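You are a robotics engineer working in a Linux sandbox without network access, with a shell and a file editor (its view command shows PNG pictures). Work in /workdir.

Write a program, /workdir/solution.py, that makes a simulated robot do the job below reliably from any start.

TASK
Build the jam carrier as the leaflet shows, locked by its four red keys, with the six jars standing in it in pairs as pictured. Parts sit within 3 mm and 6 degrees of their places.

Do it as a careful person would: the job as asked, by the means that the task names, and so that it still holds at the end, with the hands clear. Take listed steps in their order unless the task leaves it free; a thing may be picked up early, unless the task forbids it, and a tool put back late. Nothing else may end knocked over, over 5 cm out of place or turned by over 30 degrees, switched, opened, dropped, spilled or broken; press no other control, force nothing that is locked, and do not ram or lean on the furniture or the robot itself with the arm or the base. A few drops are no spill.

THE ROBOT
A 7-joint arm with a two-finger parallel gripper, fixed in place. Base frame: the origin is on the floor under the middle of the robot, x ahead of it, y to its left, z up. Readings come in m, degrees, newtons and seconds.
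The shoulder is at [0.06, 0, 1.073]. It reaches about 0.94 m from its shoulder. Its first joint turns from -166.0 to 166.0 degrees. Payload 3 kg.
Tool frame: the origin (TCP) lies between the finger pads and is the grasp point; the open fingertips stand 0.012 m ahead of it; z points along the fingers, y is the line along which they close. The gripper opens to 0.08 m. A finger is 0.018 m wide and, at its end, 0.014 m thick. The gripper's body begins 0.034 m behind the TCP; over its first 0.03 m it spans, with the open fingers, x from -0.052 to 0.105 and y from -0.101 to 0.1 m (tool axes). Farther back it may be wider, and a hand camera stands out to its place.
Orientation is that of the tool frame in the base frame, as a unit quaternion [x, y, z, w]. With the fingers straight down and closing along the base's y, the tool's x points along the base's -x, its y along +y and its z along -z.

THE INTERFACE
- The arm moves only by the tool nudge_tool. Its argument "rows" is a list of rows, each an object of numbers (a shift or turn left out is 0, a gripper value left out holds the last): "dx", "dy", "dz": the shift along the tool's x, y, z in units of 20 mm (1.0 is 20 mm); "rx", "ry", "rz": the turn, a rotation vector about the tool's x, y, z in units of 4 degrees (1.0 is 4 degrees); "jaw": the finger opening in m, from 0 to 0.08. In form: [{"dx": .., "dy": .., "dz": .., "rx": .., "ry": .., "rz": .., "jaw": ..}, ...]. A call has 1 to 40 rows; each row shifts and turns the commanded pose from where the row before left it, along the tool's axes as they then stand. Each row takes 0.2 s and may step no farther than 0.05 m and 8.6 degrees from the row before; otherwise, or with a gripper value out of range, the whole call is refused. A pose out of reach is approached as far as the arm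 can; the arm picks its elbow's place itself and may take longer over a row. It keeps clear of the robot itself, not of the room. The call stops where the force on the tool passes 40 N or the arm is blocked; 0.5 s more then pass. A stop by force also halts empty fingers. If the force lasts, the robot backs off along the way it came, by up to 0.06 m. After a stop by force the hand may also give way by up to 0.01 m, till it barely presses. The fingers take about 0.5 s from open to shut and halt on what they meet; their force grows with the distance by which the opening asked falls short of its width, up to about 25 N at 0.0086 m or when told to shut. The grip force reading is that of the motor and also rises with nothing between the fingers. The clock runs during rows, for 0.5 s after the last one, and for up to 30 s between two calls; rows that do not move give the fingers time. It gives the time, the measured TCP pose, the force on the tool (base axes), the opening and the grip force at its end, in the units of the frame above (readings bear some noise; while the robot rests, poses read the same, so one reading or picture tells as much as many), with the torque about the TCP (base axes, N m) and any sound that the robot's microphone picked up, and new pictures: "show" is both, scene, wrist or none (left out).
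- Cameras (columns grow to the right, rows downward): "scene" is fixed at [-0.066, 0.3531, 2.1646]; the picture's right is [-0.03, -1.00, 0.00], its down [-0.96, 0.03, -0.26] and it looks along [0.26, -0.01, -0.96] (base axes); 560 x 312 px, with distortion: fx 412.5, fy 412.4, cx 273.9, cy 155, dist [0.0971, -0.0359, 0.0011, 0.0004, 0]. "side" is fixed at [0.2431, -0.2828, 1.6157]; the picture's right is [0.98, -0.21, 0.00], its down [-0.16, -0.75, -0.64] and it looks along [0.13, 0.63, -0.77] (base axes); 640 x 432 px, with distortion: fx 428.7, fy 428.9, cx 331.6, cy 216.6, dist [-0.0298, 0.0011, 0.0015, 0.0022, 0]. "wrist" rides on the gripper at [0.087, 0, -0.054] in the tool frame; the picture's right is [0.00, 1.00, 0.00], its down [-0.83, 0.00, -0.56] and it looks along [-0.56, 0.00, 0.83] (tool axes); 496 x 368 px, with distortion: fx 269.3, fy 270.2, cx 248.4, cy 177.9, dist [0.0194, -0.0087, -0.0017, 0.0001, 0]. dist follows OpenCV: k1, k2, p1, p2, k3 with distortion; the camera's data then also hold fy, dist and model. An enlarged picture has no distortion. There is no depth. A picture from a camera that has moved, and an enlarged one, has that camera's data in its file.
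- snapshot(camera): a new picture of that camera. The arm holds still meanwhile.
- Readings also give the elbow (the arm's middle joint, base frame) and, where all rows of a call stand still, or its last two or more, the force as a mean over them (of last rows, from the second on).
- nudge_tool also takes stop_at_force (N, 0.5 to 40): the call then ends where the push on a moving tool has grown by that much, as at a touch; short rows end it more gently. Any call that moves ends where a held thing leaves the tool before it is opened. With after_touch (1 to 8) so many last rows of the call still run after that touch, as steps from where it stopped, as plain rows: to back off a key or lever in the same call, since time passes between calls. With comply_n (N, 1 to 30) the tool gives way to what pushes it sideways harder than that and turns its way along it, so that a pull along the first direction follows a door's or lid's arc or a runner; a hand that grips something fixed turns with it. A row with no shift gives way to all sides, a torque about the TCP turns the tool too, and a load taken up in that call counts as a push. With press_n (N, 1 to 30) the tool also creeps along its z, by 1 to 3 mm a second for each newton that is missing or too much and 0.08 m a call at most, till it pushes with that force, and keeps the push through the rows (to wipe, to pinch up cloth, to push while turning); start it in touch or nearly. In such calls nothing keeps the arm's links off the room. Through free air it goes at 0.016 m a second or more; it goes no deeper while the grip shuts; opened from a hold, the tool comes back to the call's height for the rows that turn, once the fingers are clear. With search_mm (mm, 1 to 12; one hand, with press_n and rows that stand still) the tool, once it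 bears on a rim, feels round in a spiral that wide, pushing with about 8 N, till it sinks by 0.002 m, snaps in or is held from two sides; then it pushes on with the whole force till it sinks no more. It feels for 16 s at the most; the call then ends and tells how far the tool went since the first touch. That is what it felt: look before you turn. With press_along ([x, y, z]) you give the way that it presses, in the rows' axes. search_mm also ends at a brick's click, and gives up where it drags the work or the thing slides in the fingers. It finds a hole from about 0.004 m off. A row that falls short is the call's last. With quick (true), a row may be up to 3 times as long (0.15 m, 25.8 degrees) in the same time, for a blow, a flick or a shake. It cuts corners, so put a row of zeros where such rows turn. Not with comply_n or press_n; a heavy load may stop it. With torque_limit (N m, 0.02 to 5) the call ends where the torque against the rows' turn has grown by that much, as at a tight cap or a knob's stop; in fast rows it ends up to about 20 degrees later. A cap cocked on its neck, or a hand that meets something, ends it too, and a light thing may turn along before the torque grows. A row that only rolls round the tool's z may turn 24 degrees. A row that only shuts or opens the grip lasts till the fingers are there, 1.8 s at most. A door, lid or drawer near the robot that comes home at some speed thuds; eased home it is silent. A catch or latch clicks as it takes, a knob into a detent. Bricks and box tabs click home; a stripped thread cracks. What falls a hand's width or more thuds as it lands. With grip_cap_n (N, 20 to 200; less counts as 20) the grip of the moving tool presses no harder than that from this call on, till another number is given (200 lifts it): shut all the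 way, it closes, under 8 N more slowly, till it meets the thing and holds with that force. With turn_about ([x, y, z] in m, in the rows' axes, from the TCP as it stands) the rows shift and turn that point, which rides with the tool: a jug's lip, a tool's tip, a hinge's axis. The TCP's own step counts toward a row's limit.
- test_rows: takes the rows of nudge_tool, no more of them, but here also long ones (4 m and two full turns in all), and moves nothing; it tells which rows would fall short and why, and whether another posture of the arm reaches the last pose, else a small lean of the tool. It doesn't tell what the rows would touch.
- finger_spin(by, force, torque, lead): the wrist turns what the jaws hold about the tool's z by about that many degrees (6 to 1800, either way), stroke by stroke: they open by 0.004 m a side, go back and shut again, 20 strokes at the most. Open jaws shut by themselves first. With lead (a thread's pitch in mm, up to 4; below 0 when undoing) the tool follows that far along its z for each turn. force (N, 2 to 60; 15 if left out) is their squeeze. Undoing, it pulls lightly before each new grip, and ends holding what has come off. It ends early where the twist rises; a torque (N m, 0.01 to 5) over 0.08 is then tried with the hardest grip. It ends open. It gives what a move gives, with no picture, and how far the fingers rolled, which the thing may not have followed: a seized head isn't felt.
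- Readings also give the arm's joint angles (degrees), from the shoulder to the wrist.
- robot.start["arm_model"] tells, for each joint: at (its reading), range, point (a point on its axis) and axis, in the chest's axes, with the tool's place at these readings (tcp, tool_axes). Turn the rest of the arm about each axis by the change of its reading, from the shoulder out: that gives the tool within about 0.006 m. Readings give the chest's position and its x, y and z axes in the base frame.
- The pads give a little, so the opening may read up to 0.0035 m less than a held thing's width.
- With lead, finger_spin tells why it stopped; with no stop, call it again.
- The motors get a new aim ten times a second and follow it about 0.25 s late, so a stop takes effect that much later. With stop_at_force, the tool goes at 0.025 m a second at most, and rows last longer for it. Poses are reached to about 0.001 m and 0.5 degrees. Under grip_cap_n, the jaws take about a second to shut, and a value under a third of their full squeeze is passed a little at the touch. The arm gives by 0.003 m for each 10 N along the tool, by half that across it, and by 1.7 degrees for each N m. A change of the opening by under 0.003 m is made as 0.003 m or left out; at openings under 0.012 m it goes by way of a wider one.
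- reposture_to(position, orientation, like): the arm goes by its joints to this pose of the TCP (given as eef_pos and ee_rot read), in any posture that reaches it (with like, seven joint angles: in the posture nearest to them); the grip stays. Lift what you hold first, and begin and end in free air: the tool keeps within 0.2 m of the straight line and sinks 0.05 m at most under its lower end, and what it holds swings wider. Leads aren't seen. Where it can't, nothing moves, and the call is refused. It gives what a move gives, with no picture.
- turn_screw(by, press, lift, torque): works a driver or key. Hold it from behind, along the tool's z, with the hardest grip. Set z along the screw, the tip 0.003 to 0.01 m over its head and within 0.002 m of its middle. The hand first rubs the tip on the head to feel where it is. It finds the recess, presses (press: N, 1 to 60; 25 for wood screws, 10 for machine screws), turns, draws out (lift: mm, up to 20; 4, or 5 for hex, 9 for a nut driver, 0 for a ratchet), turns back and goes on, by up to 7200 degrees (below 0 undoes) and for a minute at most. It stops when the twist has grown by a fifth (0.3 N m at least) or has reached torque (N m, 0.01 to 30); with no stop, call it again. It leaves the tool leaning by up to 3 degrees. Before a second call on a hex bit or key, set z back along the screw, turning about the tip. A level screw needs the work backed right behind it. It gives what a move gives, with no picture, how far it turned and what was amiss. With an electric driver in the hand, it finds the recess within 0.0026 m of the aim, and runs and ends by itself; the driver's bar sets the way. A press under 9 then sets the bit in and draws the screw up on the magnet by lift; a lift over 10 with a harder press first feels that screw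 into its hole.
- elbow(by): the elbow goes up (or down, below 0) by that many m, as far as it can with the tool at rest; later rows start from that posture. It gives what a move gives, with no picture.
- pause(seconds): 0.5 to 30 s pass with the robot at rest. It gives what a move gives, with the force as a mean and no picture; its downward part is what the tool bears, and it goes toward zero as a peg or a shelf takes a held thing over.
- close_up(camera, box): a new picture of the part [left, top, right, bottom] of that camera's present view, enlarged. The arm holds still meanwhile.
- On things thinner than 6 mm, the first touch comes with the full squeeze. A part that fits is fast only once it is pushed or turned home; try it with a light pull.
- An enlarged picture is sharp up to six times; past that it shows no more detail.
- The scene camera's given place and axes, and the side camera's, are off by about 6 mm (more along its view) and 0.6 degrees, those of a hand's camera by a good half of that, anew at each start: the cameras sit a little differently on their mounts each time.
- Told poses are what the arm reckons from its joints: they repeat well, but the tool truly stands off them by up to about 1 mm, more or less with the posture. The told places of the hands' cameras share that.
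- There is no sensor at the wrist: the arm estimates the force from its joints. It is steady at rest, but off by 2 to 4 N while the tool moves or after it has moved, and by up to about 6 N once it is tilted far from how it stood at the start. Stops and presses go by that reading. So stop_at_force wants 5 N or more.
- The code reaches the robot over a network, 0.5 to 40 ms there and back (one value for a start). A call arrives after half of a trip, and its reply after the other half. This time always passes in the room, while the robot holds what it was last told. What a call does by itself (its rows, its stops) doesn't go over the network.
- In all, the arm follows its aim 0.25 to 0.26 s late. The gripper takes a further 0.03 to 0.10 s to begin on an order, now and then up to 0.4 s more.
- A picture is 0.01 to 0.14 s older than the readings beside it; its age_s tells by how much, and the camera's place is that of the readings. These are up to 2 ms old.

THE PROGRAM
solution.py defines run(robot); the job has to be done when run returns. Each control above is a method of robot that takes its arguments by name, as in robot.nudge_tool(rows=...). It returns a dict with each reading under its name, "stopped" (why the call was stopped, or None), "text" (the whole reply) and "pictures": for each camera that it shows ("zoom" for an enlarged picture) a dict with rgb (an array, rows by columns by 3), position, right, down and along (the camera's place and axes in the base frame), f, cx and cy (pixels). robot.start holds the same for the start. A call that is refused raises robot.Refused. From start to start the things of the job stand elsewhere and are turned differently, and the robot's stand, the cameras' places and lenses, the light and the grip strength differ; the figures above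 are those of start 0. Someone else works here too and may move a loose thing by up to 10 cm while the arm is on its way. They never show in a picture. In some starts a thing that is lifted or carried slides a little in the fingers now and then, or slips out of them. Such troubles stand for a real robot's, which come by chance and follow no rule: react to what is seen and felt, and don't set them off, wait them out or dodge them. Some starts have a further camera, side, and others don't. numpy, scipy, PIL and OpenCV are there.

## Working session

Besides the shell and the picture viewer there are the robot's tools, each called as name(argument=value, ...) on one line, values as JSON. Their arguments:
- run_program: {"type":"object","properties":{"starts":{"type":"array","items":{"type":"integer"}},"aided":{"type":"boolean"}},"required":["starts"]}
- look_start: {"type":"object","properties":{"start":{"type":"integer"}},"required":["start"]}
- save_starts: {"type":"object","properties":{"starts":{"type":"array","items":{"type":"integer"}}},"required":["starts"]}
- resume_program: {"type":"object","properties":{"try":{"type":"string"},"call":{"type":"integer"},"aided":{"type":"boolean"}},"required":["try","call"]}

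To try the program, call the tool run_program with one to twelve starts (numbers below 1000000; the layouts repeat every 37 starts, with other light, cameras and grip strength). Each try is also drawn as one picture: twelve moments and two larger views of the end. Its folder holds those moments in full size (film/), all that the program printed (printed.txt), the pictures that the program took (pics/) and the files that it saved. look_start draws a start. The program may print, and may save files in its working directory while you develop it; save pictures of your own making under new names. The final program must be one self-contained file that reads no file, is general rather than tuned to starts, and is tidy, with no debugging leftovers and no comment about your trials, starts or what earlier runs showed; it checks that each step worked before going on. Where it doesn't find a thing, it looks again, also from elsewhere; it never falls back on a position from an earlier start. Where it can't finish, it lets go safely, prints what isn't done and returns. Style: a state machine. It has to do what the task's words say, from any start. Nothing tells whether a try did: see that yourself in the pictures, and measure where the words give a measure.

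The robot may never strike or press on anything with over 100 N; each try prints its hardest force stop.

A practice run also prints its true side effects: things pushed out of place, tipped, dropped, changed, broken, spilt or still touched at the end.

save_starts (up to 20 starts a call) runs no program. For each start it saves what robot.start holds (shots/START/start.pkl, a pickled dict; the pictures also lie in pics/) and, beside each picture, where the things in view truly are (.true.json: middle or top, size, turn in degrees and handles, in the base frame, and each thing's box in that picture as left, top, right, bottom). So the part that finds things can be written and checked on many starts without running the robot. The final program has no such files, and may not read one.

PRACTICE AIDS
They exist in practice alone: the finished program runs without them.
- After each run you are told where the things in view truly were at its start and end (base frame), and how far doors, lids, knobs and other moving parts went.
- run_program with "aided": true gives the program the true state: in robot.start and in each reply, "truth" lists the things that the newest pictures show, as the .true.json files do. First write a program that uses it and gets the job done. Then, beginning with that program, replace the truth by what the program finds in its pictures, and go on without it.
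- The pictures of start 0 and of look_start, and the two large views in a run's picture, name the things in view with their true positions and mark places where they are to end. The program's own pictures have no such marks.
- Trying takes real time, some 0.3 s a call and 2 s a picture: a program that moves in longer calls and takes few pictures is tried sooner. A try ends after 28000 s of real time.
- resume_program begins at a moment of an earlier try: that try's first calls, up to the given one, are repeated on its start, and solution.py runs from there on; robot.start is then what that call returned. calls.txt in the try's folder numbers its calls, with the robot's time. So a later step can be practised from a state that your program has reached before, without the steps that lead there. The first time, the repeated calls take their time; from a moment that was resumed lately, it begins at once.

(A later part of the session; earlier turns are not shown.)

```bash
cd /workdir && cat src/b_vision.py && sed -n 130,245p src/a_geometry.py
```

```text
# ---------------------------------------------------------------- pictures

# Ranges of hue (degrees) and saturation in the plane of log(red / green) and log(blue / green), the table being grey,
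# each with the least brightness for which it holds.
HUES = dict(wood=[(-81, -47, 0.2, 0.9, 0), (-100, -47, 0.1, 0.4, 240)], brown=[(-52, -22, 0.17, 0.7, 0)],
            green=[(-168, -124, 0.22, 9, 0)], red=[(-14, 10, 0.45, 9, 0)], purple=[(30, 74, 0.22, 9, 0)],
            yellow=[(-98, -73, 0.36, 9, 0), (-80, -50, 0.8, 9, 0)])


def ramp(value, width):
    return np.clip(0.5 + value / width, 0, 1)


class Picture:
    """A picture without distortion, with the camera's pose and the hand's parts that are in front."""

    def __init__(self, data, tool, mount, in_front=(), grey=(0, 0)):
        rgb = np.ascontiguousarray(data['rgb'])
        self.f = np.array([data['f'], data.get('fy', data['f'])], float)
        self.c = np.array([data['cx'], data['cy']], float)
        self.size = np.array(rgb.shape[1::-1])
        if np.any(data.get('dist', 0)):
            K = np.array([[self.f[0], 0, self.c[0]], [0, self.f[1], self.c[1]], [0, 0, 1]])
            maps = cv2.initUndistortRectifyMap(K, np.array(data['dist'], float), None, K, rgb.shape[1::-1], cv2.CV_32F)
            rgb = cv2.remap(rgb, *maps, cv2.INTER_CUBIC, borderMode=cv2.BORDER_REPLICATE)
        self.rgb = cv2.GaussianBlur(rgb.astype(np.float32), (0, 0), 0.6)
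        self.tool, self.camera = tool, tool @ mount
        self.in_front, self.grey = list(in_front), grey
        self.maps = {}

    def project(self, points):
        v = (points - self.camera[:3, 3]) @ self.camera[:3, :3]
        return v[..., :2] / np.maximum(v[..., 2:], 1.0) * self.f + self.c

    def shows(self, pixels, border=2):
        return ((pixels > border) & (pixels < self.size - 1 - border)).all(-1)

    def ray(self, pixels):
        return unit(np.concatenate([(pixels - self.c) / self.f, np.ones(np.shape(pixels)[:-1] + (1,))], -1)
                    @ self.camera[:3, :3].T)

    def chroma(self):
        light = np.log(cv2.GaussianBlur(self.rgb, (0, 0), 0.6).clip(0) + 6)
        return light[..., [0, 2]] - light[..., [1]] - np.float32(self.grey)

    def colour(self, name):
        """How much each pixel is of that colour, from 0 to 1."""
        if name not in self.maps:
            chroma = self.chroma()
            hue, saturation = heading(chroma.transpose(2, 0, 1)), np.linalg.norm(chroma, axis=2)
            light = self.rgb.max(2)
            if name == 'paper':
                share = ramp(0.2 - saturation, 0.08) * ramp(light / np.median(light[saturation < 0.1]) - 1.17, 0.12)
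            else:
                share = np.max([ramp(np.minimum(hue - low, high - hue), 6) * (light >= bright)
                                * ramp(np.minimum(saturation - least, most - saturation), 0.1)
                                for low, high, least, most, bright in HUES[name]], 0)
            self.maps[name] = share.astype(np.float32)
        return self.maps[name]

    def coloured(self, shape, T, colour, others):
        """For each point of a shape that should be in plain view, how much it is of that colour."""
        points, eye = apply(T, shape.skin), self.camera[:3, 3]
        points = points[(((shape.normals @ T[:3, :3].T) * unit(eye - points)).sum(1) > 0.3) & self.shows(self.project(points), 6)]
        points = points[~hidden_by(others + self.in_front, points, eye)]
        return sample(self.colour(colour), self.project(points)) if len(points) else np.empty(0)

    def silhouette(self, bodies, grow=0):
        mask = np.zeros(self.size[::-1], np.uint8)
        for shape, T in bodies:
            for prism in shape.prisms:
                low, high = (self.project(apply(T, prism.lift(prism.a, h))) for h in (prism.low, prism.high))
                ahead = prism.following
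                faces = [low[prism.outer], high[prism.outer]] + list(np.stack([low, low[ahead], high[ahead], high], 1))
                for face in faces:
                    cv2.fillPoly(mask, [np.clip(face * 8, -8e4, 8e4).astype(np.int32)], 1, shift=3)
        return cv2.dilate(mask, np.ones((2 * grow + 1,) * 2, np.uint8)) > 0

    def edge_distance(self, colour):
        """For each of eight directions, how many pixels it is to the nearest such edge beside that colour."""
        if ('edges', colour) not in self.maps:
            light = np.log(cv2.GaussianBlur(self.rgb, (0, 0), 0.8).clip(0) + 25) * 1000
            gu, gv = cv2.Sobel(light, -1, 1, 0), cv2.Sobel(light, -1, 0, 1)
            best = np.hypot(gu, gv).argmax(2)[..., None]
            gu, gv = (np.take_along_axis(g, best, 2)[..., 0] for g in (gu, gv))
            edge = cv2.Canny(gu.astype(np.int16), gv.astype(np.int16), 130, 260, L2gradient=True) > 0
            if colour is not None:
                edge &= cv2.dilate(self.colour(colour), np.ones((5, 5))) > 0.4
            turn = np.degrees(np.arctan2(gv, gu))
            self.maps['edges', colour] = np.stack([
                cv2.distanceTransform((~(edge & (np.abs(wrap(turn - 22.5 * k, 180)) < 26))).astype(np.uint8),
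                                      cv2.DIST_L2, 3) for k in range(8)]).clip(0, 255).round().astype(np.uint8)
        return self.maps['edges', colour]

    def near_edge(self, colour, pixels, normals, spread):
        """From 0 to 1, how near each pixel is to an edge beside that colour whose normal has about that heading."""
        u, v = np.clip(pixels + 0.5, 0, self.size - 1).astype(int).transpose(2, 0, 1)
        return np.exp(-0.5 * (self.edge_distance(colour)[np.round(normals / 22.5).astype(int) % 8, v, u] / spread) ** 2)


def sample(image, pixels):
    flat = pixels.reshape(-1, 2).astype(np.float32)
    padded = np.resize(flat, (-(-len(flat) // 1000), 1000, 2))
    values = cv2.remap(image, padded, None, cv2.INTER_LINEAR, borderMode=cv2.BORDER_REPLICATE)
    return values.reshape((-1,) + image.shape[2:])[:len(flat)].reshape(pixels.shape[:-1] + image.shape[2:])


class Edges:
    """The points on a shape's edges that a picture should show."""

    def __init__(self, picture, shape, T, others=(), spacing=4.0):
        self.picture = picture
        eye = apply(inv(T), picture.camera[:3, 3])
        rim = shape.rim
        view = unit(eye - rim[:, :3])
        first, second = (view * rim[:, 6:9]).sum(1), (view * rim[:, 9:12]).sum(1)
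        outline = (first > 0) != (second > 0)
        keep = outline | ((first > 0) & (second > 0) & (rim[:, 12] == 0))
        keep &= picture.shows(picture.project(apply(T, rim[:, :3])), 4)
        rim, outline = rim[keep], outline[keep]
        points = apply(T, rim[:, :3])
        step = picture.project(apply(T, rim[:, :3] + rim[:, 3:6] * shape.pitch)) - picture.project(points)
        run = np.floor(np.cumsum(np.minimum(np.linalg.norm(step, axis=1), spacing)) / spacing)
        keep = np.diff(run, prepend=-1) > 0
        keep[keep] = ~shape.hides(rim[keep, :3] + 0.2 * (rim[keep, 6:9] + rim[keep, 9:12]), eye)
        rim, outline, step = rim[keep], outline[keep], step[keep]
        out, across = rim[:, 6:9] + rim[:, 9:12], np.cross(rim[:, 3:6], eye - rim[:, :3])
        bulge = unit(np.where(outline[:, None], across * (across * out).sum(1, keepdims=True), out))
        rim[:, :3] += rim[:, 13:] * (bulge - 2 * out / (out * out).sum(1, keepdims=True))
        points = apply(T, rim[:, :3])
        pixels = picture.project(points)
        normal = unit(step[:, ::-1] * (1, -1))
        outward = picture.project(apply(T, rim[:, :3] + rim[:, 6:9] + rim[:, 9:12])) - pixels
        normal *= np.where((normal * outward).sum(1) < 0, -1, 1)[:, None]
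        depth = np.linalg.norm(points - picture.camera[:3, 3], axis=1)
        keep = np.ones(len(points), bool)
        for side in (-2.5, 2.5):
            beside = picture.camera[:3, 3] + picture.ray(pixels + side * normal) * (depth - 1.5)[:, None]
            keep &= ~hidden_by(list(others) + picture.in_front, beside, picture.camera[:3, 3])
        self.local, self.outline = rim[keep, :3], outline[keep]
        self.pixels, self.normal, self.scale = pixels[keep], normal[keep], picture.f[0] / depth[keep]
        self.count = int(keep.sum())

    def read(self, colour=None, reach=2.0):
        """Reads the contrast along a short line across each point."""
        half = int(np.clip(reach * np.median(self.scale), 4, 30))
        self.offsets = np.arange(-half - 1, half + 1.1, 0.5)
        line = self.pixels[:, None] + self.normal[:, None] * self.offsets[:, None]
        along = self.normal[:, None, ::-1] * (1, -1)
        profile = sum(sample(self.picture.rgb, line + k * along) for k in (-1.2, 0, 1.2)) / 3
        self.change = change = np.linalg.norm(profile[:, 4:] - profile[:, :-4], axis=2)
        contrast = change / (np.linalg.norm(profile[:, 4:] + profile[:, :-4], axis=2) / 2 + 40)
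        self.offsets, line = self.offsets[2:-2], line[:, 2:-2]
        self.strength = contrast ** 2 / (contrast ** 2 + 0.06 ** 2) * self.picture.shows(line)
        if colour is not None:
            own = self.picture.colour(colour)
            self.strength *= 0.25 + 0.75 * np.maximum(sample(own, line - 1.5 * self.normal[:, None]),
                                                      sample(own, line - 3.0 * self.normal[:, None]))
        self.strength[:, [0, -1]] = 0
        self.strength[:, 1:-1] *= (change[:, 1:-1] >= change[:, :-2]) & (change[:, 1:-1] > change[:, 2:])
        return self

    def predicted(self, T):
        return ((self.picture.project(apply(T, self.local)) - self.pixels) * self.normal).sum(1)

    def match(self, predicted, spread):
        """The offset of the likeliest edge near each predicted offset, and how much it counts."""
        miss = (self.offsets - predicted[:, None]) / (spread * np.hypot(self.scale, 1.5))[:, None]
        merit = self.strength * np.exp(-0.5 * miss ** 2)
        rows, best = np.arange(self.count), np.clip(merit.argmax(1), 1, len(self.offsets) - 2)
        a, b, c = (self.change[rows, best + k] for k in (-1, 0, 1))
        return self.offsets[best] + 0.25 * np.clip((a - c) / np.minimum(a - 2 * b + c, -1e-6), -1, 1), merit[rows, best]

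    def nearness(self, poses, colour, blur):
        """For each pose, how well the points lie on like edges of the picture."""
        pixels = self.picture.project(self.local @ poses[:, :3, :3].transpose(0, 2, 1) + poses[:, None, :3, 3])
        near = self.picture.near_edge(colour, pixels, heading(self.normal.T), np.hypot(blur * self.scale, 0.9))
        return (near * np.where(self.outline, 1.0, 0.5)).sum(1)


def slopes(predict, size=6):
    base = predict(np.zeros(size))
    return base, np.stack([(predict(0.01 * e) - base) / 0.01 for e in np.eye(size)], 1)


class Fit:
    """A shape's pose from its edges in some pictures.

    The first guess is trusted to within `slack`: three shifts and three turns in the axes of `frame`.
    `support` tells what share of the outline was found, and `latest` what share in the last picture.
    """

    def __init__(self, shape, guess, pictures, slack, frame=None, others=(), colour=None):
        self.shape, self.pictures, self.others, self.colour = shape, pictures, others, colour
        self.frame = guess @ shift(*shape.middle) if frame is None else frame
        self.within = inv(self.frame) @ guess
        self.slack = np.array(slack, float)
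        self.six = np.zeros(6)
        self.support, self.latest, self.seen = 0.0, 0.0, 0
        self._scan()
        for spreads in ((1.0, 0.8, 0.6), (0.6, 0.45, 0.45)):
            edges = [e.read(colour) for e in self._edges(4.0)]
            for spread in spreads if edges else ():
                self._refine(edges, spread)

    @property
    def pose(self):
        return self._at(self.six)

    def _at(self, six):
        return self.frame @ motion(six) @ self.within

    def _edges(self, spacing):
        edges = [Edges(p, self.shape, self.pose, self.others, spacing) for p in self.pictures]
        return [e for e in edges if e.count > 3]

    def _scan(self):
        """Tries many poses within the slack, in ever smaller clouds round the best."""
        random = np.random.default_rng(0)
        lever = np.r_[1, 1, 1, np.full(3, np.radians(self.shape.radius))]
        width = np.max(self.slack * lever)
        leaders = np.zeros((1, 6))
        while width > 0.6:
            edges = self._edges(4.0)
            total = sum(e.count for e in edges)
            if not edges:
                return
            if total > 240:
                edges = self._edges(total / 50)
            count = 2000 if len(leaders) == 1 else 900
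            cloud = random.normal(size=(count, 6)) * np.minimum(self.slack, width / lever)
            trials = np.vstack([leaders, np.resize(leaders, (count, 6)) + cloud])
            width /= 3
            poses = self._at(trials)
            score = sum(e.nearness(poses, self.colour, width) for e in edges) / sum(e.count for e in edges)
            score -= 0.004 * ((trials / self.slack) ** 2).sum(1)
            leaders = []
            while len(leaders) < 20 and score.max() > -np.inf:
                leaders.append(trials[score.argmax()])
                score[np.linalg.norm((trials - leaders[-1]) * lever, axis=1) < 1.5 * width] = -np.inf
            self.six = leaders[0]

    def _refine(self, edges, spread):
        H, g = np.diag(self.slack ** -2.0), -self.six / self.slack ** 2
        merits = []
        for e in edges:
            predicted, J = slopes(lambda d: e.predicted(self._at(self.six + d)))
            found, merit = e.match(predicted, spread)
            weight = merit / (0.8 ** 2 + (0.5 * e.scale) ** 2)
            H, g = H + J.T @ (J * weight[:, None]), g + J.T @ (weight * (found - predicted))
            merits.append(merit[e.outline])
        self.six = self.six + np.linalg.solve(H, g)
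        self.latest = merits[-1].sum() / max(len(merits[-1]), 1)
        merits = np.concatenate(merits)
        self.support, self.seen = merits.sum() / max(len(merits), 1), len(merits)


class Search:
    """Looks for a shape of some colour anywhere on a round patch of the table.

    `known` lists the things found so far as shape, pose and colour: what they cover tells nothing.
    """

    def __init__(self, pictures, colour, known, middle, radius):
        self.pictures, self.colour, self.middle, self.radius = pictures, colour, np.asarray(middle, float), radius
        self.known = [(shape, T) for shape, T, _ in known]
        self.random = np.random.default_rng(0)
        self.evidence = []
        for p in pictures:
            own = p.colour(colour)
            blind = p.silhouette(p.in_front + [(s, T) for s, T, c in known if c in (colour, 'paper')], 2)
            blind |= p.silhouette(self.known) & (own < 0.5)
            blind[[0, -1]] = blind[:, [0, -1]] = True
            self.evidence.append((2 * own - 1) * ~blind)

    def _seeds(self, heights):
        """For each height over the table, a place where the colour shows if it is that high; none if it shows nowhere."""
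        rays = [(p.camera[:3, 3], p.ray(np.argwhere(evidence > 0.3)[:, ::-1])) for p, evidence in zip(self.pictures, self.evidence)]
        rays = np.vstack([np.c_[np.broadcast_to(eye, ways.shape), ways][ways[:, 2] < -0.05] for eye, ways in rays])

        def at(rows, height):
            return rows[:, :3] + rows[:, 3:] * ((self.middle[2] + height - rows[:, 2]) / rows[:, 5])[:, None]

        rays = rays[np.linalg.norm((at(rays, heights.mean()) - self.middle)[:, :2], axis=1) < self.radius]
        return at(self.random.choice(rays, len(heights)), heights) if len(rays) else []

    def _overlap(self, skin, trials):
        """For each trial pose: the share of the surface that shows in the colour less the share that shows outside it."""
        turns, places = trials[:, :3, :3].transpose(0, 2, 1), trials[:, :3, 3]
        points, normals = skin[:, :3] @ turns + places[:, None], skin[:, 3:] @ turns
        score = np.zeros(len(trials))
        for p, evidence in zip(self.pictures, self.evidence):
            facing = (normals @ unit(p.camera[:3, 3] - places)[..., None])[..., 0].clip(0)
            score += (sample(evidence, p.project(points)) * facing).mean(1)
        possible = (np.linalg.norm((places - self.middle)[:, :2], axis=1) < self.radius) & (points[..., 2].min(1) > self.middle[2] - 3)
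        return np.where(possible, 2 * score, -np.inf)

    def _outline(self, rim, trials, blur):
        """For each trial pose: the share of its edges that lie on like edges of the pictures."""
        turns, places = trials[:, :3, :3].transpose(0, 2, 1), trials[:, :3, 3]
        points, score = rim[:, :3] @ turns + places[:, None], np.zeros(len(trials))
        for p in self.pictures:
            view = p.camera[:3, 3] - places
            first, second = [(rim[:, k:k + 3] @ turns @ view[..., None])[..., 0] > 0 for k in (6, 9)]
            pixels = p.project(points)
            step = p.project(points + rim[:, 3:6] @ turns) - pixels
            weight = np.where(first != second, 1, 0.5 * first * (rim[:, 12] == 0)) * np.linalg.norm(step, axis=2)
            spread = np.hypot(blur * p.f[0] / np.linalg.norm(view, axis=1, keepdims=True), 0.9)
            near = p.near_edge(self.colour, pixels, heading(step.T).T + 90, spread) * p.shows(pixels)
            score += (near * weight).sum(1) / weight.sum(1).clip(1)
        return score

    def guesses(self, shape, rest, period, most, tumbled):
        """The likeliest poses of the shape resting so on the table or, if tumbled, tilted from that and lying on anything.

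        Many random poses each climb toward a better match in ever smaller steps, and the worst are dropped on the way.
        """
        def rate(poses, blur):
            poses = poses.astype(np.float32)
            return self._overlap(skin, poses) + (self._outline(rim, poses, blur) if tumbled else 0)

        random, count = self.random, 9000 if tumbled else 1500
        skin = np.float32(random.permutation(np.c_[shape.skin - shape.middle, shape.normals])[:100])
        rim = np.float32(random.permutation(np.c_[shape.rim[:, :3] - shape.middle, shape.rim[:, 3:]])[:90])
        places = self._seeds(apply(rest, shape.middle)[2] + tumbled * random.exponential(30, count))
        if not len(places):
            return []
        places += random.normal(size=(count, 3)) * (0.3 * shape.radius * tumbled) * (1, 1, 0)
        trials = motion(np.c_[places, np.zeros((count, 2)), random.uniform(0, period, count)])
        trials = trials @ motion(tumbled * random.normal(size=(count, 6)) * (0, 0, 0, 22, 22, 0)) @ pose(rest[:3, :3])
        scores, climbers = rate(trials, 0.1 * shape.radius), 60 * most if tumbled else 10 * most
        for share in np.geomspace(0.25, 0.02, 14 if tumbled else 6):
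            width, angle = share * shape.radius, np.degrees(share)
            leaders = self._distinct(trials, scores, 0.25 * shape.radius, shape.radius, int(climbers * (4 * share) + 2 * most))
            if not len(leaders):
                return []
            size = (len(leaders), count // 3 // len(leaders) + 2)
            steps = random.normal(size=size + (6,)) * random.uniform(0.1, 1, size + (1,)) * (np.arange(size[1]) > 0)[:, None]
            steps = motion(steps.reshape(-1, 6) * (width, width, tumbled * width, 1.5 * tumbled * angle, 1.5 * tumbled * angle, angle))
            trials = np.repeat(leaders, size[1], axis=0)
            trials[:, :3, :3], trials[:, :3, 3] = steps[:, :3, :3] @ trials[:, :3, :3], trials[:, :3, 3] + steps[:, :3, 3]
            scores = rate(trials, 0.4 * width)
            best = scores.reshape(size).argmax(1) + size[1] * np.arange(size[0])
            trials, scores = trials[best], scores[best]
        return [T @ shift(*-shape.middle) for T in self._distinct(trials, scores, 0.3 * shape.radius, shape.radius, most)]

    @staticmethod
    def _distinct(trials, score, gap, lever, most):
        score, best = score.copy(), []
        marks = (trials[:, :3] * np.r_[np.full(3, 0.7 * lever), 1]).reshape(len(trials), -1)
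        while len(best) < most and score.max() > -np.inf:
            best.append(score.argmax())
            score[((marks - marks[best[-1]]) ** 2).sum(1) < gap ** 2] = -np.inf
        return trials[best]

    def fill(self, shape, T):
        """How well the colour fills the shape's picture and ends at its outline."""
        inside, outside = [], []
        for p, evidence in zip(self.pictures, self.evidence):
            mask = p.silhouette([(shape, T)]).astype(np.uint8)
            inside.append(evidence[cv2.erode(mask, np.ones((3, 3))) > 0])
            outside.append(evidence[cv2.dilate(mask, np.ones((9, 9))) > cv2.dilate(mask, np.ones((3, 3)))])
        inside, outside = np.concatenate(inside), np.concatenate(outside)
        return (inside > 0).sum() / ((inside != 0).sum() + 20) - (outside > 0).sum() / ((outside != 0).sum() + 20)

    def best(self, shape, rests, period, most, tumbled=False):
        """Fits of the likeliest poses; each has a `merit` from 0 to 1."""
        loose = 2 + 0.04 * shape.radius
        turn = min(np.degrees(loose / shape.radius), 8)
        slack = (loose, loose, loose, 8, 8, turn) if tumbled else (loose, loose, 0.5, 0.2, 0.2, turn)
        fits = []
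        for guess in [g for rest in rests for g in self.guesses(shape, rest, period, most, tumbled)]:
            fit = Fit(shape, guess, self.pictures, slack, shift(*apply(guess, shape.middle)), self.known, self.colour)
            fit.merit = (fit.support + self.fill(shape, fit.pose)) / 2
            fits.append(fit)
        return fits

        def side(a, b, c):
            return (b[..., 0] - a[..., 0]) * (c[..., 1] - a[..., 1]) > (b[..., 1] - a[..., 1]) * (c[..., 0] - a[..., 0])

        cut = (side(s, e, self.a) != side(s, e, self.b)) & (side(self.a, self.b, s) != side(self.a, self.b, e))
        near[near] = cut.any(1) | self.covers(s[:, 0])
        return near

    def edges(self):
        """Each edge as its ends, the normals of its two faces and whether it only shows in outline."""
        out = []
        walls, before = self.lift(self.normal, 0), self.lift(self.normal_before, 0)
        for height, sense in ((self.low, -1), (self.high, 1)):
            cap = np.eye(3)[self.axes[2]] * sense
            out += [(a, b, n, cap, False) for a, b, n in zip(self.lift(self.a, height), self.lift(self.b, height), walls)]
        return out + [(a, b, n, m, self.round)
                      for a, b, n, m in zip(self.lift(self.a, self.low), self.lift(self.a, self.high), walls, before)]

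    def skin(self, step):
        """Points spread evenly over the surface, each with its normal."""
        def spread(length):
            count = max(1, int(round(length / step)))
            return (np.arange(count) + 0.5) / count

        rim = np.vstack([[np.r_[a + share * (b - a), n] for share in spread(np.linalg.norm(b - a))]
                         for a, b, n in zip(self.a, self.b, self.normal)])
        low, size = self.a.min(0), np.ptp(self.a, axis=0)
        face = low + size * np.array(list(itertools.product(*map(spread, size))))
        face = face[self.covers(face)]
        heights = self.low + (self.high - self.low) * spread(self.high - self.low)
        return np.vstack([np.c_[self.lift(rim[:, :2], h), self.lift(rim[:, 2:], 0)] for h in heights]
                         + [np.c_[self.lift(face, h), self.lift(0 * face, s)] for h, s in ((self.low, -1), (self.high, 1))])


class Shape:
    """A rigid body made of prisms, with points along its edges and over its surface; `bevel` is the edges' radius."""

    def __init__(self, *prisms, step=6.0, bevel=0.0):
        self.prisms = prisms
        self.pitch = step / 6
        self.corners = np.vstack([p.corners for p in prisms])
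        self.low, self.high = self.corners.min(0), self.corners.max(0)
        self.middle = (self.low + self.high) / 2
        self.radius = np.linalg.norm(self.high - self.low) / 2
        self.skin, self.normals = np.hsplit(np.vstack([p.skin(step) for p in prisms]), 2)
        rows = []
        for a, b, n, m, smooth in [e for p in prisms for e in p.edges()]:
            count = max(1, int(round(np.linalg.norm(b - a) / self.pitch)))
            points = a + (b - a) * ((np.arange(count) + 0.5) / count)[:, None]
            rows.append(np.c_[points, np.tile(np.r_[unit(b - a), n, m, smooth, bevel], (count, 1))])
        rows = np.vstack(rows)
        free = np.ones(len(rows), bool)
        for p in prisms if len(prisms) > 1 else ():
            for out, back in ((6, 9), (9, 6)):
                q = (rows[:, :3] + 0.3 * rows[:, out:out + 3] - 0.1 * rows[:, back:back + 3])[:, p.axes]
                free &= ~((q[:, 2] > p.low) & (q[:, 2] < p.high) & p.covers(q[:, :2]))
        self.rim = rows[free]
        self.cloud = np.vstack([p.skin(0.6 * step)[:, :3] for p in prisms] + [self.corners, self.rim[::3, :3]])

    def hides(self, points, eye):
        hidden = np.zeros(len(points), bool)
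        ray = unit(points - eye)
        near = np.linalg.norm(np.cross(ray, self.middle - eye), axis=1) < self.radius
        if near.any():
            hidden[near] = np.any([p.hides(points[near], eye) for p in self.prisms], 0)
        return hidden


class Group:
    """Shapes at fixed poses, to be looked at as one."""
    pitch = 1.0

    def __init__(self, bodies):
        self.bodies = bodies
        self.corners = np.vstack([apply(T, shape.corners) for shape, T in bodies])
        self.middle = (self.corners.min(0) + self.corners.max(0)) / 2
        self.radius = np.linalg.norm(np.ptp(self.corners, axis=0)) / 2
        self.rim = np.vstack([np.c_[apply(T, shape.rim[:, :3]), shape.rim[:, 3:12] @ np.kron(np.eye(3), T[:3, :3].T),
                                    shape.rim[:, 12:]] for shape, T in bodies])

    def hides(self, points, eye):
        return hidden_by(self.bodies, points, eye)


def hidden_by(bodies, points, eye):
    hidden = np.zeros(len(points), bool)
    for shape, T in bodies:
        back = inv(T)
        hidden |= shape.hides(apply(back, points), apply(back, eye))
    return hidden


def rectangle(u0, u1, v0, v1):
    return [(u0, v0), (u1, v0), (u1, v1), (u0, v1)]


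def box(x0, x1, y0, y1, z0, z1):
    return Prism('xyz', (z0, z1), rectangle(x0, x1, y0, y1))


def drum(radius, z0, z1):
    return Prism('xyz', (z0, z1), [radius * level(a)[:2] for a in range(0, 360, 15)], round_=True)


def mirrored(half):
    """An outline from its half on the positive side of the first axis."""
    return half + [(-u, v) for u, v in half[::-1]]


def fourfold(quarter):
    return mirrored([(u, -v) for u, v in quarter] + quarter[::-1])


def slot(middle, half, mouth, depth):
    """A slot with chamfers in an outline that runs along the first axis; depth is signed."""
    chamfer = np.sign(depth) * 2
```

```bash
cd /workdir && cp -r src /tmp/src_023 && cat tools/rep.py && cat tools/st.py && cat tools/bench.py && ls exp && cat exp/x_drop.py && sed -n 1,30p src/a_geometry.py && sed -n 266,290p src/a_geometry.py
```

```text
def rep(p,*pairs):
    s=open(p).read()
    for a,b in pairs:
        assert s.count(a)==1,(a,s.count(a)); s=s.replace(a,b)
    open(p,'w').write(s)
"""offline: job from a saved state"""
import sys; sys.path.insert(0,'/workdir/tools')
from show import *
KN={v.name:v for v in list(vars(core).values())+JARS if isinstance(v,Kind)}
def state(path):
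    d=load(path); w=World(d['table']); w.outline=d['outline']
    for n,T,seat in d['things']:
        t=Thing(KN[n],T); t.seat=seat; w.things.append(t)
    w.floor=(w.of(CARRIER_FLOOR) or [None])[0]
    kin=Kinematics(d['start']); steps=leaflet_steps()
    return d,w,kin,Planner(w,kin),[steps[k] for k in (d['left'] if 'v2' in d else [k-2*(k>16) for k in d['left'] if k not in (15,16)])]
"""bench.py [filter]: re-runs the recorded searches for fallen things against the known answer"""
import sys; sys.path.insert(0,'/workdir/tools')
from st import *
def recs(d):
    out=[]; f=open(f'{d}/recs.pkl','rb')
    while True:
        try: out.append(pickle.load(f))
        except EOFError: return out
CASES=eval(open('/workdir/exp/cases.txt').read())
def cases(flt=''):
    for d,lo,hi,truth in CASES:
        if flt not in d: continue
        for r in recs('runs/'+d):
            if lo<=r['pics'][0]<=hi and r['radius']<300 and r['kind']==truth[0] : yield d,r,np.array(truth[1:])
def args(d,r):
    P=[getpic('runs/'+d,n) for n in r['pics']]
    return KN[r['kind']],P,[(getattr(core,n),T,c) for n,T,c in r['known']],r['middle'],r['radius']
if __name__=='__main__':
    good=n=0; T0=time.time()
    for d,r,truth in cases(sys.argv[1] if len(sys.argv)>1 else ''):
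        a=args(d,r); t=time.time(); T=core.recognise(*a,fallen=True)
        e=None if T is None else np.linalg.norm(apply(T,a[0].shape.middle)-truth); n+=1; good+=e is not None and e<3.5
        print(d,r['pics'],'R',r['radius'],'off %.0f'%np.linalg.norm((r['middle']-truth)[:2]),'->',None if e is None else round(e,1),'%.1fs'%(time.time()-t),flush=True)
    print(good,'of',n,'%.0fs'%(time.time()-T0))
W.pkl
cases.txt
devtail.py
e1.py
e2.py
e3.py
e4.py
e5.py
e6.py
lib0.py
mounts.pkl
x_drift.py
x_drop.py
x_key.py


# ---- development only: let go of things at random to test the recoveries
DROP = dict(key=0.35, jar=0.3, bar=0.6)
_inj = dict(rng=None, done=set())
def _lose(job, poses):
    arm = job.arm; arm.jaw = min(job.move.width + 9, 80)
    arm.move(*poses); arm.open(arm.jaw); arm.open(0)
    log('   INJECT', job.move.thing.kind.name, 'lowest %.0f' % (apply(arm.tool @ job.held, job.move.thing.shape.corners)[:, 2].min() - job.world.table), 'in carrier', apply(job.in_carrier(), job.move.thing.shape.middle), 'gap %.1f' % arm.gap)
    raise Trouble('let go on purpose')
_lift0, _bring0 = Job.lift, Job.bring
def _lift1(self):
    if _inj['rng'] is None: _inj['rng'] = np.random.default_rng(int(abs(self.arm.mount[:3, 3]).sum() * 1000) + SEED)
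    rng, m = _inj['rng'], self.move; key = (len(self.steps), m.thing.kind.name); _inj['at'] = None
    p = [v for k, v in DROP.items() if k in m.thing.kind.name]
    if m.step and key not in _inj['done']:
        _inj['done'].add(key)
        if p and rng.random() < p[0]:
            if rng.random() < 0.25:
                self.go(shifted(self.arm.aim, rng.uniform(15, 80) * Z), speed=60); _lose(self, [shifted(self.arm.aim, 15 * Z)])
            _inj['at'] = rng.uniform(0.1, 0.85)
    return _lift0(self)
def _bring1(self):
    at, _inj['at'] = _inj.get('at'), None
    if at is None: return _bring0(self)
    arm = self.arm
    def follow(ascent, sweep, descent):
        del arm.follow
        k = max(int(at * (len(sweep) - 1)), 1)
        Arm.follow(arm, ascent, sweep[:k + 1], [])
        _lose(self, list(arm.kinematics.forward(sweep[min(k + 1, len(sweep) - 1):][:4])[0]))
    arm.follow = follow
    return _bring0(self)
Job.lift, Job.bring = _lift1, _bring1
SEED = 0
"""Builds the jam carrier. Lengths are in mm, angles in degrees, poses are 4 x 4 matrices."""
import collections
import copy
import functools
import itertools

import cv2
import numpy as np
from scipy.ndimage import gaussian_filter1d
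from scipy.spatial import ConvexHull, cKDTree
from scipy.spatial.transform import Rotation

X, Y, Z = np.eye(3)


# ---------------------------------------------------------------- poses

def pose(rotation=None, position=(0, 0, 0)):
    T = np.eye(4)
    if rotation is not None:
        T[:3, :3] = rotation
    T[:3, 3] = position
    return T


def shift(x=0.0, y=0.0, z=0.0):
    return pose(None, (x, y, z))


def spin(axis, angle):

def rack(length, width, top, rows):
    rails = [[(y + s * (half + 6), 8), (y + s * (half + 6), top), (y + s * half, top), (y + s * half, 8)][::-s]
             for y, half in rows for s in (-1, 1)]
    return Shape(Prism('yzx', (-length, length), [(width, 8), (width, 0), (-width, 0), (-width, 8)] + sum(rails, [])))


END_RACK = rack(84, 46, 28, [(-25, 5.5), (25, 5.5)])
SIDE_RACK = rack(130, 82, 22, [(-60, 2.5), (-20, 2.5), (20, 4.5), (60, 4.5)])
RACK_PLATE = Shape(box(-130, 130, -82, 82, 0, 15), step=12.0)
BLOCK_HOLES = (-75, -25, 25, 75)
BLOCK = Shape(Prism('xyz', (0, 24), rectangle(-100, 100, -22, 22),
                    *[rectangle(x - 8.5, x + 8.5, -4.5, 4.5) for x in BLOCK_HOLES]))
LEAFLET = Shape(Prism('yzx', (-210, 210), [(0, 3), (149, 260), (152, 258), (3, 1)]), step=12.0)
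FINGER = Shape(Prism('yzx', (-9.5, 9.5), [(-0.5, 10), (14.5, 10), (15, -6), (27, -22), (27, -36), (14, -36), (14, -22),
                                          (6, -7), (-0.5, -7)]))
PADS = Shape(box(-9, 9, 40, 49.35, -5.6, 9.25), box(-9, 9, -49.35, -40, -5.6, 9.25), step=3.0)
PADS.rim = PADS.rim[(np.abs(PADS.rim[:, 1]) > 42) & (np.abs(PADS.rim[:, 3]) < 0.5)
                    & ~((np.abs(PADS.rim[:, 4]) > 0.9) & (PADS.rim[:, 0] > 8) & (PADS.rim[:, 2] < 0))]


def fingers(tool, gap):
    return [(FINGER, tool @ spin(Z, a) @ shift(0, gap / 2, 0)) for a in (0, 180)]
```

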